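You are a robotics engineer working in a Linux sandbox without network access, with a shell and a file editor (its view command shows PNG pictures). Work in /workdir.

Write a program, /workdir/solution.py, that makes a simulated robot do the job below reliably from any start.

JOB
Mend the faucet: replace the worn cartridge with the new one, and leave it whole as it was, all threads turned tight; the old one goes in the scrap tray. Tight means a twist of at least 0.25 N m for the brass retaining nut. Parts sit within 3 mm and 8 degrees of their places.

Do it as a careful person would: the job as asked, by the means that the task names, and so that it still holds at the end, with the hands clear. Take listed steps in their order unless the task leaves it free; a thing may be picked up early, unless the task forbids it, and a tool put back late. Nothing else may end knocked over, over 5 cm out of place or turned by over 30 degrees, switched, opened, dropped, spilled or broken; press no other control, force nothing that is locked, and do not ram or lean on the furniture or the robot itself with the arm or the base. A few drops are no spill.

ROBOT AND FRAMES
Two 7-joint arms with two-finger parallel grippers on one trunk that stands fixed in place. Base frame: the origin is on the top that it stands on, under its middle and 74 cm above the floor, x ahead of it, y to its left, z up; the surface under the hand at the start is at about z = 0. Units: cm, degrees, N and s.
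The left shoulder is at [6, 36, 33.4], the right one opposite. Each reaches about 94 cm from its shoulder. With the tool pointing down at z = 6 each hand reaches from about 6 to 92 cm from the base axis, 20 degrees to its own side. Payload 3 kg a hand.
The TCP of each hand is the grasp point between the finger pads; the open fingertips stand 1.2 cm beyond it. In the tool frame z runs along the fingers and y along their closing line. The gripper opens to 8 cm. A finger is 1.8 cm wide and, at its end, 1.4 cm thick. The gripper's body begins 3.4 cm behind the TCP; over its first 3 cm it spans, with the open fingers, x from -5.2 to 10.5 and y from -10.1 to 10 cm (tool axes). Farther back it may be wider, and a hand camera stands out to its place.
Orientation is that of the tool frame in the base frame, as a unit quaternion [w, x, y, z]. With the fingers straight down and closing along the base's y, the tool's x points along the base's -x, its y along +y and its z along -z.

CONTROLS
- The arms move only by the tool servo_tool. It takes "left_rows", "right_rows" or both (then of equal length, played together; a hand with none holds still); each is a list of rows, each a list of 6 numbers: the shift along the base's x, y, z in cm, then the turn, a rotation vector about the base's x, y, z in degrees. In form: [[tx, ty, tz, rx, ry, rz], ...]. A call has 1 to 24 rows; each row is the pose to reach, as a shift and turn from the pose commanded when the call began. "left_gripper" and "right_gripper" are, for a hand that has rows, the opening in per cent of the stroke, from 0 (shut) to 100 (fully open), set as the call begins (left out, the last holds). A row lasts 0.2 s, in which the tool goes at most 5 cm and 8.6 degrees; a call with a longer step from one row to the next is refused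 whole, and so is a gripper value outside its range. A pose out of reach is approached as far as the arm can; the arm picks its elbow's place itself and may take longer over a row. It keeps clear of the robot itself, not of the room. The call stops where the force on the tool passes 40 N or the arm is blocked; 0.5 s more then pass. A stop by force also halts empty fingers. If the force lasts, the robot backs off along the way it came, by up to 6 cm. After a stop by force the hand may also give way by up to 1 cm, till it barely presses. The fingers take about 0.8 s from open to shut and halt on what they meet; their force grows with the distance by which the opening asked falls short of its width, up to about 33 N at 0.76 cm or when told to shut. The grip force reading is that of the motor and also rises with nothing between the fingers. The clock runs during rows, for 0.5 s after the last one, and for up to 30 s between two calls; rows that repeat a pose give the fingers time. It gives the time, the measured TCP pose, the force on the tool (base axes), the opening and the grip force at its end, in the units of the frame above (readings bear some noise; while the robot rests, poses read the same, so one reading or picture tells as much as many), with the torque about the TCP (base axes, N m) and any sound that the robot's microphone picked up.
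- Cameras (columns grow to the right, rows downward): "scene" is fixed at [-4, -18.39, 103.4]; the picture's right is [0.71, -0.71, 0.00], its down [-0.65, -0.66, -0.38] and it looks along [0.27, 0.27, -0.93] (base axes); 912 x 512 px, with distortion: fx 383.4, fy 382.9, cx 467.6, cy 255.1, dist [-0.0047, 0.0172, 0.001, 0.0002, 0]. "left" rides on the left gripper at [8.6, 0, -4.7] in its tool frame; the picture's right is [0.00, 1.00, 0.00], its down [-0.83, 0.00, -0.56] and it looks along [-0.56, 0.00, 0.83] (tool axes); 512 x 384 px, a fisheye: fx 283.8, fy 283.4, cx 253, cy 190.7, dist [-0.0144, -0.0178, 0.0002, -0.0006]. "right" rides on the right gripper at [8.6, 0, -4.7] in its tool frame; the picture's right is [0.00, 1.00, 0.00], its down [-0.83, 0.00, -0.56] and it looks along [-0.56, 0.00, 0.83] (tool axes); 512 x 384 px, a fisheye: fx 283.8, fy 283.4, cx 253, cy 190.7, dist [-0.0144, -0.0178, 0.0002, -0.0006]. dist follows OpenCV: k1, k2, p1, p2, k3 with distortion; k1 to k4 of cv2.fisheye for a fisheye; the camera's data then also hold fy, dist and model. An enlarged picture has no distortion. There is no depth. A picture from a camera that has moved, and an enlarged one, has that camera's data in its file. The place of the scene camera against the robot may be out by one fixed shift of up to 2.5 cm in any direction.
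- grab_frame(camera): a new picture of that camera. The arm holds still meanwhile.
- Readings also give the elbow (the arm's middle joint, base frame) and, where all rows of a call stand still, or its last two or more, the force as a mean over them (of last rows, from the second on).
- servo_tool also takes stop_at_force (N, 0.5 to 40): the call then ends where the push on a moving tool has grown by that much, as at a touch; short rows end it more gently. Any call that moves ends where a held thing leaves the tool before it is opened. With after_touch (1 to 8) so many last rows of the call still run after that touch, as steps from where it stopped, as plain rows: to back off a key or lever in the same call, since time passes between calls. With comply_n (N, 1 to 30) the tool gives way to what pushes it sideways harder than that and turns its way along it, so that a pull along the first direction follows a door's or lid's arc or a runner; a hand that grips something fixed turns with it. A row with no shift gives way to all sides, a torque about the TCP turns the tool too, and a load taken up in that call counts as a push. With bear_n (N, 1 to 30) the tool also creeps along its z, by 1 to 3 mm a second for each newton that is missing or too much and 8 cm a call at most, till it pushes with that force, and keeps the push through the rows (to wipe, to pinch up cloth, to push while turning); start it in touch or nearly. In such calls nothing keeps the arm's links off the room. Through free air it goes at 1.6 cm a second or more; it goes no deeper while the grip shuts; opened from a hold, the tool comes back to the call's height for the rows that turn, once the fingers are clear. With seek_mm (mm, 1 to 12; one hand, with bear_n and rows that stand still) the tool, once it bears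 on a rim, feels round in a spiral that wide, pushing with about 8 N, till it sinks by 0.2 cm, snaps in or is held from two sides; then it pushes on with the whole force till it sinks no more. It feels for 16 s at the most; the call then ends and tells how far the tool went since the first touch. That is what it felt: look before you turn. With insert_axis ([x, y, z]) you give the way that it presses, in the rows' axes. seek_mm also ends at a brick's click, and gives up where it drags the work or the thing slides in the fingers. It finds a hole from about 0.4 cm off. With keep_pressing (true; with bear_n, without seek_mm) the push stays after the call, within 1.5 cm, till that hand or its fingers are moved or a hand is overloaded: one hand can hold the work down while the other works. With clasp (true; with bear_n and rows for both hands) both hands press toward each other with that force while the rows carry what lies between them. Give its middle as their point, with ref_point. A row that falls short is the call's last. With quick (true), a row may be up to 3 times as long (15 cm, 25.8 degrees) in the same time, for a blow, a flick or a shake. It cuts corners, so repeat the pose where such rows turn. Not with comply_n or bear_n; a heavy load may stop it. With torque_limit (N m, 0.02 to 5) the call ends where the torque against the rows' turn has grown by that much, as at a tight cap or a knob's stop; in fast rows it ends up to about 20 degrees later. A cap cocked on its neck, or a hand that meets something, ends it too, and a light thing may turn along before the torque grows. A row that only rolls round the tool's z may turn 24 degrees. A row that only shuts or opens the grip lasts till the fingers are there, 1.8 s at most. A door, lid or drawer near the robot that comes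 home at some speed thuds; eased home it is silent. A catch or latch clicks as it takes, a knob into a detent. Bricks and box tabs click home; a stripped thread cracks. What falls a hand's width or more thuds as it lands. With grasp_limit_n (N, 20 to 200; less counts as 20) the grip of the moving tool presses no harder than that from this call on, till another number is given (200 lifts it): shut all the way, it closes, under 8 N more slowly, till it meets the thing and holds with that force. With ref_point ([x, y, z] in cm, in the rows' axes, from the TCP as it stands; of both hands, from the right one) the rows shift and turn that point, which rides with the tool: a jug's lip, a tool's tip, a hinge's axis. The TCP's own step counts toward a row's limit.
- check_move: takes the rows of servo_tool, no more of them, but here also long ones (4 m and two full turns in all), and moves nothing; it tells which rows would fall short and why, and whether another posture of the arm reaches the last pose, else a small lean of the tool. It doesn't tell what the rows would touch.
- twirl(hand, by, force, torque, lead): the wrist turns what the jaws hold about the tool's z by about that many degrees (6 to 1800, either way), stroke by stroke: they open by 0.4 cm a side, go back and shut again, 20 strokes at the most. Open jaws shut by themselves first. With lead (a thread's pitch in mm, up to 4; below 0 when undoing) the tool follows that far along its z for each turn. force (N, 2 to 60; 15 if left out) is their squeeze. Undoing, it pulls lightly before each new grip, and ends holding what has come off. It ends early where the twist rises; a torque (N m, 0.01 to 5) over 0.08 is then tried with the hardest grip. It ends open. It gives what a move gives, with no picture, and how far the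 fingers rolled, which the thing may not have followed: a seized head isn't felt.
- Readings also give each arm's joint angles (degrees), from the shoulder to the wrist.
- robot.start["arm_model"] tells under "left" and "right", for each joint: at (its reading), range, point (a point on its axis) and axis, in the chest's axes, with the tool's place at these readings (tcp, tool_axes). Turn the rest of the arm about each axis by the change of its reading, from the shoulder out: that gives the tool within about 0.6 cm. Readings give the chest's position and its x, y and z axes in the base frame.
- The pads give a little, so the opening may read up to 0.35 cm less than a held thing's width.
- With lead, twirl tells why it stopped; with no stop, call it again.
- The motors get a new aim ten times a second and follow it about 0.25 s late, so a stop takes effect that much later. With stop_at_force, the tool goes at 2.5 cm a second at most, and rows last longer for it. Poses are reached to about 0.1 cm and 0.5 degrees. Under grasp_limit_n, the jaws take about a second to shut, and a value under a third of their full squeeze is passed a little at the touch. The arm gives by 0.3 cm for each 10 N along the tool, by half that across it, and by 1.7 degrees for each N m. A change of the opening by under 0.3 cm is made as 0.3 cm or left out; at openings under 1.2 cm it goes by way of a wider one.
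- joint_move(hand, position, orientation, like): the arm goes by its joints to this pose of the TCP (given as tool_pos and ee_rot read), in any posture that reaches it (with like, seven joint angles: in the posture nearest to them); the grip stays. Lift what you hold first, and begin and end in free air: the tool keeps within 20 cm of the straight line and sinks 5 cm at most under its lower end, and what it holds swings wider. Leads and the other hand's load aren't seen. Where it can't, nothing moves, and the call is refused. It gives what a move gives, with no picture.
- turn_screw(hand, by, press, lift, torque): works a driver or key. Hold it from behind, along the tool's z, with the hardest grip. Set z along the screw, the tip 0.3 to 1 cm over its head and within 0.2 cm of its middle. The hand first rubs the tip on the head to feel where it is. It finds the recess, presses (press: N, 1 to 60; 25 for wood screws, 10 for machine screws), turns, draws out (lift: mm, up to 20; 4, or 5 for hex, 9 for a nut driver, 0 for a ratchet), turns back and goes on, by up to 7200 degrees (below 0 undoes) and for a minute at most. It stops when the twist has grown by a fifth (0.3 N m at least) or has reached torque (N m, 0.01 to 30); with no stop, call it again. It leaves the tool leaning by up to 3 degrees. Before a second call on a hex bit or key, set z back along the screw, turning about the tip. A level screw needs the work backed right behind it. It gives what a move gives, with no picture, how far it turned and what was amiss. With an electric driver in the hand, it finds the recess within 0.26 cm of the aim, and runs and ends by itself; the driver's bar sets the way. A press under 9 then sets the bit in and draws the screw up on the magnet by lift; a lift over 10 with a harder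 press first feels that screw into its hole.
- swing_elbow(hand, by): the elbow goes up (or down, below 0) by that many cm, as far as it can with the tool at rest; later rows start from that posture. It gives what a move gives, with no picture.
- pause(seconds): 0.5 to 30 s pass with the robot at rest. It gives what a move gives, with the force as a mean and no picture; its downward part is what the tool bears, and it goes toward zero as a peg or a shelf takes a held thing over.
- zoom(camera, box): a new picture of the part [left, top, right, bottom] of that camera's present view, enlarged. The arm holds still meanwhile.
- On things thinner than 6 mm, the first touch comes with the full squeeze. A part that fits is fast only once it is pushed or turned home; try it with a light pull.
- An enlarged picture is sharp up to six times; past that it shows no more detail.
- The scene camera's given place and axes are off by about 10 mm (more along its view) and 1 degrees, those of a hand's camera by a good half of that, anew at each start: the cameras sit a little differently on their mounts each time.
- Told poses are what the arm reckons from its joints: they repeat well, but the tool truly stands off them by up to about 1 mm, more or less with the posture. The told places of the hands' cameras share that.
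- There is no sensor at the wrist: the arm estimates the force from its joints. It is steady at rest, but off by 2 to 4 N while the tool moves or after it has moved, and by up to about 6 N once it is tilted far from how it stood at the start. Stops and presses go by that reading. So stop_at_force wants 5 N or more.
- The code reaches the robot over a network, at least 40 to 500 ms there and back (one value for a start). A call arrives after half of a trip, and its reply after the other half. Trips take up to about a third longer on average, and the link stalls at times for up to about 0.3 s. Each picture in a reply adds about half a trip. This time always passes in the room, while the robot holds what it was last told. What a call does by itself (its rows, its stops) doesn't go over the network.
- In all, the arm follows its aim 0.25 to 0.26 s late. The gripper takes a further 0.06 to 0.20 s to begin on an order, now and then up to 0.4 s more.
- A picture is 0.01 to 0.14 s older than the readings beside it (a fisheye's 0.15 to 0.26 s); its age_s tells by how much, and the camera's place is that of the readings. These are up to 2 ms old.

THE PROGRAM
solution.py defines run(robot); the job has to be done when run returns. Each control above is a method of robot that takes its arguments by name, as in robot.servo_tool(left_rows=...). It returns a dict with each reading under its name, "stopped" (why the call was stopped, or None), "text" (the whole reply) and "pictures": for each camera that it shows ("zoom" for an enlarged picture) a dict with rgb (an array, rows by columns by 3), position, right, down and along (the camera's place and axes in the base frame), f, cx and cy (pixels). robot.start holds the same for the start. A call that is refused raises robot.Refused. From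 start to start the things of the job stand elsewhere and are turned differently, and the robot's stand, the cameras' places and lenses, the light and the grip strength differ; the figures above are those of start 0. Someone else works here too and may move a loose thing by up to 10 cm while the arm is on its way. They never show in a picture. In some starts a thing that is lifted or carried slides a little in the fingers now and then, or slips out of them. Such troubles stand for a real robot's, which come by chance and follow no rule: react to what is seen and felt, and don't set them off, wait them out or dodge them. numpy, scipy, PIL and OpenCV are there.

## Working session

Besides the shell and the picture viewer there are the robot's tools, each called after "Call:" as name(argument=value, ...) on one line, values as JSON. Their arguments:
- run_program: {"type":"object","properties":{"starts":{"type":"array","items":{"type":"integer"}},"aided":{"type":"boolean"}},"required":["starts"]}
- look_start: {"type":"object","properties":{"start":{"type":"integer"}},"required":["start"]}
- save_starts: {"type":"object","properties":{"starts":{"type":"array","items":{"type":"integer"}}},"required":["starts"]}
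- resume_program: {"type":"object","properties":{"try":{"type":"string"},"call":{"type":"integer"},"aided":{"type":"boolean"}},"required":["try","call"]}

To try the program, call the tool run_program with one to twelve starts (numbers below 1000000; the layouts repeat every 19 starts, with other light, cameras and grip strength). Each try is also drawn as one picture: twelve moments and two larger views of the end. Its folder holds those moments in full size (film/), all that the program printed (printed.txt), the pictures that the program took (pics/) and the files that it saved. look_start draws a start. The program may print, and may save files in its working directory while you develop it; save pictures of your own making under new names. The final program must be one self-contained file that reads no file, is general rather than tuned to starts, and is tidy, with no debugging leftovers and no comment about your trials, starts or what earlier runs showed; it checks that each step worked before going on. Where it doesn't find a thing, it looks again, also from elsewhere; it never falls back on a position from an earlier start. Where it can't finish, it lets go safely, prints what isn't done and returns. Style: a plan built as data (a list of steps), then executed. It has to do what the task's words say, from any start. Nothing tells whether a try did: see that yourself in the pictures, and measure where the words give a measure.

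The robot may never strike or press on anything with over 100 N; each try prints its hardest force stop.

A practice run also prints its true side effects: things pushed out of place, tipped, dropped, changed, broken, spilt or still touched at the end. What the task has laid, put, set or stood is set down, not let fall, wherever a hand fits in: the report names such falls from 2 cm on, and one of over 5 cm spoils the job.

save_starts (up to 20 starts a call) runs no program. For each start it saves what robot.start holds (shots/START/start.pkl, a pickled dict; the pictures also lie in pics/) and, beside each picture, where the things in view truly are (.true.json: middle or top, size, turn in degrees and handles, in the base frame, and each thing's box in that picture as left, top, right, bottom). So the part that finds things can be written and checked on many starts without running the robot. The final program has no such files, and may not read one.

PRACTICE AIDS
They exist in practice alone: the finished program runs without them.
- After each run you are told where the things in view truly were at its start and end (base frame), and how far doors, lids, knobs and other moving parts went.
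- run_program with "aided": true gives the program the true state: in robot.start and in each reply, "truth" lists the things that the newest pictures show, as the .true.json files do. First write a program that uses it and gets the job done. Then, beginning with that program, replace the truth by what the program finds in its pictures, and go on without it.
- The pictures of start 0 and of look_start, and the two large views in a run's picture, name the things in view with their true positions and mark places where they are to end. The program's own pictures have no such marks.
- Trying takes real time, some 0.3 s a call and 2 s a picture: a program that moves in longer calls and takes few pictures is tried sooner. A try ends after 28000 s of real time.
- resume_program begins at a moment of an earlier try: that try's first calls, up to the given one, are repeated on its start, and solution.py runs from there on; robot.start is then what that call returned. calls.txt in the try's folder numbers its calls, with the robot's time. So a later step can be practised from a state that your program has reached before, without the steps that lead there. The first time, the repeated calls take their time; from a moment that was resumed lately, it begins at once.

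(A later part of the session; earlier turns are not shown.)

```bash
cd /workdir; cat src/f_routes.py; cat src/h_grasps.py
```

```text
# ---------------------------------------------------------------- ways through the room

ROOMY, WIDE, USUAL, NARROW = 2.4, 1.1, 0.8, 0.25
TO_LIFT, TO_SET_DOWN = -0.4, 0.5


class Pilot:
    """Leads one arm at a time through the room, while the other one waits, as a rule at its rest."""

    def __init__(self, robot, room):
        self.room = room
        self.arms = [Arm(robot, side) for side in ("right", "left")]
        self.arm, self.trail, self.keep_out, self.margin = self.arms[0], [], [], USUAL
        self.deadline = np.inf

    @property
    def time(self):
        return max(arm.reply["time_s"] for arm in self.arms)

    def mind_time(self):
        if self.time > self.deadline:
            raise Overdue("it takes too long")

    def other(self, arm):
        return self.arms[arm is self.arms[0]]

    def clearance(self, arm, points, *without):
        """How near the points of an arm come to anything; none at all counts as touching."""
        if points is None:
            return 0.0
        solids = self.other(arm).solids + self.keep_out + self.room.solids(*without)
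        return min(gap_to(solids, points, 2.5).min(), points[:, 2].min() + 0.13)

    def route(self, arm, start, goal, width, load=None):
        """The stations of a way that keeps clear of everything, or None.

        If need be it leads over the faucet, or back to a station by which the arm has come.
        """
        way = self.hop(arm, start, goal, width, load)
        middle = Pose(self.room.poses["faucet"].p + vec(4, 0, 28), turn(rz=90 * arm.sign) @ DOWN)
        for station in [middle, *(self.trail if start is self.arm.pose else [])]:
            if way is None:
                second = self.hop(arm, station, goal, width, load)
                first = second and self.hop(arm, start, station, width, load)
                way = first and first + second
        return way

    def hop(self, arm, start, goal, width, load):
        """The stations of a low way up, across and down, or None. A tight start may be left, if it gets no tighter."""
        def gap(*stations):
            frames = arm.passage(stations, 2.0)
            if frames is None or any(arm.is_barred(tool) and np.linalg.norm(tool.p - start.p) > 6
                                     for _, _, tool in frames):
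                return -np.inf
            return self.clearance(arm, np.concatenate([arm.body(links, width, load) for links in frames]))

        least = min(self.margin, gap(start, start) - 0.1)
        best, way = max(least, NARROW) - 0.1, None
        for height in (0, *np.arange(min(start.p[2], goal.p[2]) + 3, HIGH, 4), HIGH):
            up, over = (pose.moved((height - pose.p[2]) * UP) if height > pose.p[2] + 0.5 else pose
                        for pose in (start, goal))
            across = gap(up, over)
            if across > best + 0.1 and gap(over, goal) > self.margin and gap(start, up) > least:
                best, way = across, [pose for pose in dict.fromkeys([up, over, goal]) if pose is not start]
            if best > ROOMY - 0.1:
                break
        return way

    def shaft(self, arm, pose, width, name, grasp, leeway):
        """The pose in free air from which the hand goes straight in to that one, or None if there is no room.

        On one of the two ways the fingers are open, and on the other they bring the part, which needs the leeway.
        """
        shape = KINDS[name].shape
        around = [Solid(shape, pose * grasp)]
        threaded = np.linalg.norm((pose * grasp).p[:2] - self.room.poses["faucet"].p[:2]) < 2.5
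        across = unit(np.cross(UP, pose.R[:, 1]))
        slants = [-pose.R[:, 2]] * int(pose.R[2, 2] > -0.97) + [unit(UP + across), unit(UP - across)]
        for out in [UP] + slants * (not threaded):
            for rise in np.arange(0, 24, 1.0):
                here = pose.moved(rise * out)
                hand = arm.body_at(here, width)
                gap = self.clearance(arm, hand, name)
                if gap < NARROW or arm.is_barred(here) or not arm.goes_smoothly(here, here.moved(2 * out)):
                    break
                free = gap_to(around, hand).min()
                carried = gap_to(self.room.solids(name), (here * grasp)(shape.skin), 2.5).min()
                if free < 0.15 or (rise and carried < leeway and not threaded):
                    break
                if rise >= 4 and min(gap, carried, free) > WIDE:
                    return here
        return None

    def use(self, arm):
        if arm is not self.arm:
            self.withdraw()
            self.arm, self.trail = arm, []

    def change_hands(self):
        """Go on with the other arm, while this one waits where it is."""
        self.arm.wait_at(self.arm.pose)
        self.arm, self.trail = self.other(self.arm), []

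    def withdraw(self):
        arm = self.arm
        if np.linalg.norm(arm.pose.p - arm.rest.p) > 1 and not self.travel(arm.rest):
            self.rise()
            if not self.travel(arm.rest):
                raise Impasse(f"the {arm.side} arm finds no way back")
        arm.wait_at(arm.rest)

    def rise(self):
        """Go straight up, as far as it gets no tighter, to where the joints have room to swing."""
        arm = self.arm
        poses = [arm.pose.moved(lift * UP) for lift in np.arange(0, HIGH - 8 - arm.pose.p[2], 2)]
        gaps = [self.clearance(arm, arm.body_at(pose, arm.width, arm.cargo())) for pose in poses]
        free = list(takewhile(lambda gap: gap > np.clip(gaps[0] - 0.1, 0.1, WIDE), gaps[1:]))
        if free:
            arm.sweep(poses[len(free)], keep_posture=True)

    def travel(self, goal):
        """Go to the goal if there is a way that the arm can follow; tell whether it went."""
        arm = self.arm
        if abs(arm.angles[2]) > 40:
            self.rise()
        way = self.route(arm, arm.pose, goal, arm.width, arm.cargo())
        if way is None or not arm.reaches(way):
            return False
        self.trail = [arm.pose, *way[:-1]][::-1]
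        for station in way:
            arm.sweep(station)
        return True

    def viewpoint(self, arm, point, distance, slant, yaw):
        """The upright tool pose whose camera sees the point from that distance and slant, on the side set by yaw."""
        R = turn(rz=yaw) @ DOWN
        eye = point + distance * turn(rz=yaw) @ turn(ry=-slant) @ UP
        return Pose(eye - R @ arm.lens.p, R)

    def face(self, point, distance, slant, name=None, unlike=()):
        """Bring a camera to see the point, from another side than the poses in unlike; tell whether one got there."""
        self.mind_time()
        choices = []
        for arm, further, yaw in product(self.arms, (0, 8, 16), range(0, 360, 30)):
            pose = self.viewpoint(arm, point, distance + further, slant, yaw)
            alike = sum(np.linalg.norm(turn_of(pose.R @ other.R.T)) < 80 for other in unlike)
            cost = arm.strain(pose) + arm.swing(pose) / 120 + further / 3 + 3 * (arm is not self.arm) + 6 * alike
            choices.append((cost, arm, pose))
        targets = point + grid(1.5, 1.5)
        targets = targets[gap_to(self.room.solids(name), targets) > 0.1]
        for cost, arm, pose in sorted(choices, key=lambda choice: choice[0]):
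            if cost == np.inf or self.clearance(arm, arm.body_at(pose, arm.width)) < WIDE:
                continue
            if not len(targets) or in_sight(targets, (pose * arm.lens).p, self.room.solids(name)).mean() > 0.75:
                self.use(arm)
                if self.travel(pose):
                    return True
        return False


# ---------------------------------------------------------------- choosing how to move a part

# Pick and place are tool poses; over_pick and over_place lie in free air before them.
Transfer = namedtuple("Transfer", "arm grip pick over_pick place over_place")
PITCHES = (0, 7, -7, 15, -15, 22, -22, 30, -30, 40, -40, -50, -56)


def opening(grip):
    return min(8.0, grip.width + 1.6) if grip.width else 0.0


def backed_off(tool):
    return tool * Pose(-9 * UP)


def grasps(name, pose, pitches):
    """The tool poses that hold the part where it lies, each with its cost and its grip."""
    kind, axis = KINDS[name], pose.R[:, 2]
    lying = abs(axis[2]) < 0.85
    down = -UP if lying else -axis * np.sign(axis[2])
    for grip in kind.grips:
        if grip is ENDS or grip is BLADE:
            lines = [axis, -axis]
        elif grip.flats or not lying:
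            lines = [pose.R @ turn(rz=angle)[:, 1] for angle in grip.flats or range(0, 360, 15)]
        else:
            lines = [side * unit(np.cross(UP, axis)) for side in (-1, 1)]
        centre = pose(vec(grip.x, 0, grip.z if axis[2] > 0.85 else grip.middle))
        floor = max(0, pose(kind.shape.skin)[:, 2].min()) + grip.shoulder * (axis[2] > 0.85)
        for (order, line), pitch in product(enumerate(lines), pitches):
            if abs(line @ down) < 0.15:
                across = unit(np.cross(line, down))
                R = np.c_[across, line, np.cross(across, line)] @ turn(ry=pitch)
                lowest = floor + 0.2 + 1.2 * abs(R[2, 2]) + 0.9 * abs(R[2, 0]) + (grip.width / 2 + 2) * abs(R[2, 1])
                cost = abs(pitch) / 8 + grip.cost + {HUB: 0.5 * order, STEM: 5 * lying}.get(grip, 0)
                yield cost, grip, Pose(centre + max(0, lowest - centre[2]) * UP, R)


def second_holds(name, grasp, width):
    """The grips, with tool poses in the part's frame, by which a second hand can take a held part from its top."""
    kind = KINDS[name]
    first = [Solid(shape, grasp.inverse()) for shape in (fingers(round(width, 1)), HAND)]
    for grip in [NECK] if kind.shape is CARTRIDGE else kind.grips[:1]:
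        hand = np.r_[fingers(round(opening(grip), 1)).skin, fingers(grip.width).skin, HAND.skin]
        for angle in grip.flats or range(0, 360, 15):
            hold = Pose(grip.z * UP, turn(rz=angle) @ DOWN)
            if gap_to(first, hold(hand)).min() > 0.5:
                yield grip, hold


class Planner:
    """Chooses the arm, the grasp and the place with which a part can be taken to one of several goals."""

    def __init__(self, pilot):
        self.pilot, self.room = pilot, pilot.room
        self.tried = []

    def repeats(self, name, pick):
        """How often about that grasp has been chosen for the part before."""
        offsets = (pick.inverse() * earlier for part, earlier in self.tried if part == name)
        return sum(np.linalg.norm(off.p) < 1 and np.linalg.norm(turn_of(off.R)) < 25 for off in offsets)

    def transfer(self, name, goals, twist=0, to_pass=False):
        """The easiest transfer; goals gives, for an arm and its tool pose on the part, part poses with their costs.

        With a twist (1 to tighten, -1 to undo), the wrist is to have room for the strokes; with to_pass, the
        fingers are to leave room for those of the other hand.
        """
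        pilot, pose, choices, shafts = self.pilot, self.room.poses[name], [], {}
        pilot.mind_time()

        def shaft(arm, place, width, grasp):
            key = (arm, width, *place.p.round(), *(place.R * 8).round().ravel())
            if key not in shafts or shafts[key]:
                shafts[key] = pilot.shaft(arm, place, width, name, grasp, TO_SET_DOWN)
            return shafts[key]

        straight = self.room.on_faucet(name) and KINDS[name].shape is not CARTRIDGE
        for arm, (cost, grip, pick) in product(pilot.arms, grasps(name, pose, (0,) if straight else PITCHES)):
            cost += arm.strain(pick) + 2 * (arm is not pilot.arm) + arm.swing(pick) / 200 + 3 * self.repeats(name, pick)
            if cost < np.inf:
                cost += min((cost for cost, _ in islice(goals(arm, pick), 24)), default=np.inf)
                cost += abs(twist * (arm.joints(pick)[6] - MIDDLE[6] + 75 * twist * arm.sign)) / 30
                choices.append((cost, arm, grip, pick))
        for cost, arm, grip, pick in sorted(choices, key=lambda choice: choice[0]):
            grasp, width = pick.inverse() * pose, opening(grip)
            over_pick = cost < np.inf and pilot.shaft(arm, pick, width, name, grasp, TO_LIFT)
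            if not over_pick or to_pass and not any(second_holds(name, grasp, grip.width)):
                continue
            places = (goal * grasp.inverse() for _, goal in goals(arm, pick))
            ends = ((place, shaft(arm, place, width, grasp)) for place in islice(places, 900))
            there = None
            for place, over_place in islice((pair for pair in ends if pair[1]), 6):
                if there is None:
                    pilot.use(arm)
                    there = pilot.route(arm, arm.pose, over_pick, width)
                    if there is None or not arm.reaches(there + [pick]):
                        break
                del self.room.poses[name]
                on = pilot.route(arm, over_pick, over_place, grip.width, Solid(KINDS[name].shape, grasp))
                self.room.poses[name] = place * grasp
                away = on and pilot.route(arm, over_place, arm.rest, width)
                self.room.poses[name] = pose
                if away and arm.reaches(there + [pick] + on + [place]):
                    self.tried.append((name, pick))
                    return Transfer(arm, grip, pick, over_pick, place, over_place)
        return None

    def into_faucet(self, name):
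        """The part in its seat; a round one goes back turned as it was, if that can be done."""
        kind, seat = KINDS[name], self.room.seat(name)

        def goals(arm, pick):
            grasp = pick.inverse() * self.room.poses[name]
            square = -grasp.R[2, 2] > (0.8 if kind.shape is CARTRIDGE else 0.995) and abs(grasp.inverse().p[0]) < 2
            if square and self.room.poses[name].lean < 40:
                turns = [0] if kind.repeat == 360 else range(0, 360, 30)
                poses = [(3.0 * (angle and not kind.repeat), seat * Pose(R=turn(rz=angle))) for angle in turns]
                yield from self.ranked(arm, grasp, poses)
        return goals

    def ranked(self, arm, grasp, goals):
        rated = [(cost + arm.strain(goal * grasp.inverse()), goal) for cost, goal in goals]
        return sorted((pair for pair in rated if pair[0] < np.inf), key=lambda pair: pair[0])

    def elbow_room(self, spots, *without):
        return np.min([gap_to(self.room.solids(*without), spots * [1, 1, 0] + z * UP, 14) for z in (1, 6, 9)], axis=0)

    def free_spots(self, name):
        """Free places on the bench; those with open room all round them come first, and then the near ones.

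        Unless the part comes from the faucet, the place had better be new to it, and handy for the arm that stands
        farther from the faucet: the nearer one may not be able to fold enough to bring it there.
        """
        spots, faucet = vec(30, -5, 0) + grid(35, 2.5), self.room.poses["faucet"].p
        spots = spots[(spots[:, 0] > 8) & (spots[:, 0] < 55) & (self.elbow_room(spots) > 6.5)]
        costs = np.linalg.norm(spots - faucet, axis=1) / 10 - self.elbow_room(spots, *STACK) + 3 * (spots[:, 0] < 16)
        if name not in self.room.poses or not self.room.on_faucet(name):
            shoulder = max((arm.shoulder for arm in self.pilot.arms), key=lambda point: np.linalg.norm(point - faucet))
            costs += 8 * (abs(np.linalg.norm((spots - shoulder)[:, :2], axis=1) - 54) > 20)
            costs += 4 * sum(np.linalg.norm((spots - pick.p)[:, :2], axis=1) < 8
                             for part, pick in self.tried if part == name)
        return spots[np.argsort(costs)]

    def onto(self, name, spots, lean=0):
        """The part set down at one of the spots with that lean: upright, on its side (90) or upside down (180)."""
        shape, pose = KINDS[name].shape, self.room.poses[name]
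        axis = pose.R[:, 2]
        tip = tilt_between(axis, unit(axis * [1, 1, 0]) if lean == 90 else UP * np.cos(np.radians(lean)))
        slacks = (0, 6, 12) + (20, 30) * (shape is not CARTRIDGE) if abs(pose.lean - lean) < 135 else ()
        laid = [resting(shape, turn(*(tip - slack * unit(tip))) @ pose.R, middle_of(shape)) for slack in slacks]

        def goals(arm, pick):
            grasp = pick.inverse() * pose
            fitting = [rest for rest in laid if (rest * grasp.inverse())(HAND.skin)[:, 2].min() + spots[0, 2] > 0.5]
            for rest, (rank, spot) in product(fitting[:1], enumerate(spots)):
                turned = [(abs(angle) / 120 + rank / 20, Pose(spot, turn(rz=angle)) * rest)
                          for angle in range(-180, 180, 45)]
                yield from (pair for pair in self.ranked(arm, grasp, turned) if pair[0] < rank / 20 + 2.5)
        return goals

    def resting_places(self):
        """Poses on the bench for the held part, upright ones first, each with the tool pose in free air over it."""
        arm, name = self.pilot.arm, self.pilot.arm.held
        plumb, spots, width = Pose(arm.pose.p, DOWN), self.free_spots(name), arm.gripped + 1.6

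        def over(goal):
            place = goal * arm.grasp.inverse()
            lift = np.clip(0.2 - place(fingers(round(width, 1)).skin)[:, 2].min(), 0, 1.5)
            return self.pilot.shaft(arm, place.moved(lift * UP), width, name, arm.grasp, TO_SET_DOWN)

        self.room.poses[name] = plumb * arm.grasp
        choices = [self.onto(name, spots, lean)(arm, plumb) for lean in (0, 180, 90)]
        del self.room.poses[name]
        for goals in choices:
            ends = ((goal, over(goal)) for _, goal in islice(goals, 0, 300, 3))
            yield from islice((pair for pair in ends if pair[1]), 20)

    def meetings(self):
        """Poses for the hand that holds a part, each with a grip and a hold by which the other hand can take it."""
        pilot, giver, choices = self.pilot, self.pilot.arm, []
        taker = pilot.other(giver)
        holds = list(second_holds(giver.held, giver.grasp, giver.gripped))
        for (grip, hold), x, y, yaw, roll in product(holds, (30, 40), (-10, 0, 10), (-40, 0, 40), range(0, 360, 45)):
            pick = Pose((x, y, HIGH), turn(rz=yaw) @ turn(rx=90 * taker.sign) @ turn(rz=roll) @ DOWN)
            place = pick * hold.inverse() * giver.grasp.inverse()
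            cost = taker.strain(pick) + abs(yaw) / 40 + abs(y) / 20
            if cost < np.inf:
                choices.append((cost + giver.strain(place), place, grip, hold, pick))
        for cost, place, grip, hold, pick in sorted(choices, key=lambda choice: choice[0]):
            hands = [taker.body_at(pose, opening(grip)) for pose in (pick, backed_off(pick))]
            if cost < np.inf and pilot.clearance(giver, giver.body_at(backed_off(place), 8)) > WIDE:
                giver.wait_at(place)
                roomy = pilot.clearance(taker, hands[0]) > NARROW and pilot.clearance(taker, hands[1]) > WIDE
                way = roomy and pilot.route(taker, taker.pose, backed_off(pick), opening(grip))
                giver.wait_at(giver.rest)
                if way:
                    yield place, grip, hold

    def strokes(self, name):
        """Where shut fingertips may come down, how low, and shifts that then tip the part over or bring it out."""
        kind, pose = KINDS[name], self.room.poses[name]
        skin, core = pose(kind.shape.skin), self.room.core(name)
        if kind.shape is not CARTRIDGE and abs(pose.lean - 90) < 30:
            axis = unit(pose.R[:, 2] * [1, 1, 0])
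            yield from (([core + 3.6 * side], skin[:, 2].max() - 0.2, [-5 * side]) for side in (axis, -axis))
        shifts = np.array([length * turn(rz=angle)[:, 0] for length in (0, 5, 9) for angle in range(0, 360, 30)])
        ends = self.room.middle(name) + shifts
        merits = self.elbow_room(ends, name) - np.maximum(16 - ends[:, 0], 0) - np.maximum(ends[:, 0] - 50, 0)
        raised, shares = skin[skin[:, 2] > skin[:, 2].min() + 0.3], np.linspace(0.3, 1, 5)[:, None, None]
        shifts = [shifts[k] for k in np.argsort(-merits) if merits[k] > merits[0] + 1
                  and gap_to(self.room.solids(name), raised + shares * shifts[k]).min() > 0]
        spots = [pose(core_of(kind.shape) + [x, 0, 0]) for x in {grip.x for grip in kind.grips}]
        yield spots + [core + 1.3 * unit(shift) for shift in shifts[:2]], skin[:, 2].min() + 0.4, shifts

    def touch(self, name, spot, lowest, R):
        """The tool pose, turned by R, at which shut fingertips that come down at the spot meet the part."""
        tips = fingers(0).skin @ R.T
        end = tips[tips[:, 2] < tips[:, 2].min() + 0.05].mean(axis=0)
        places = spot * [1, 1, 0] - end + np.arange(lowest + 8, lowest, -0.1)[:, None] * UP
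        clear = gap_to([self.room.solid(name)], places[:, None] + tips, 0.5).min(axis=1) > 0.2
        return Pose(places[np.cumprod(clear).sum() - 1], R)

    def nudge(self, name):
        """The easiest stroke of the fingertips that tips or drags the part, as a transfer without a grip."""
        pilot, pose = self.pilot, self.room.poses[name]
        for spots, lowest, shifts in self.strokes(name):
            choices = []
            for spot, yaw, pitch in product(spots, range(0, 360, 30), PITCHES):
                start = self.touch(name, spot, lowest, turn(rz=yaw) @ DOWN @ turn(ry=pitch))
                choices += [(abs(pitch) / 20 + arm.strain(start) + 3 * self.repeats(name, start), arm, start)
                            for arm in pilot.arms if pilot.clearance(arm, arm.body_at(start, 0), name) > NARROW]
            choices = ((arm, start, pilot.shaft(arm, start, 0, name, start.inverse() * pose, -np.inf))
                       for _, arm, start in sorted(choices, key=lambda choice: choice[0]))
            for shift, (arm, start, over) in product(shifts, islice((entry for entry in choices if entry[2]), 12)):
                way = [start.moved(share * shift) for share in (0, 0.3, 0.6, 1)]
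                if all(pilot.clearance(arm, arm.body_at(at, 0), name) > NARROW for at in way):
                    pilot.use(arm)
                    there = pilot.route(arm, arm.pose, over, 0)
                    if there and arm.reaches(there + way):
                        self.tried.append((name, start))
                        return Transfer(arm, FINGERTIPS, start, over, way[-1], over)
        return None
```

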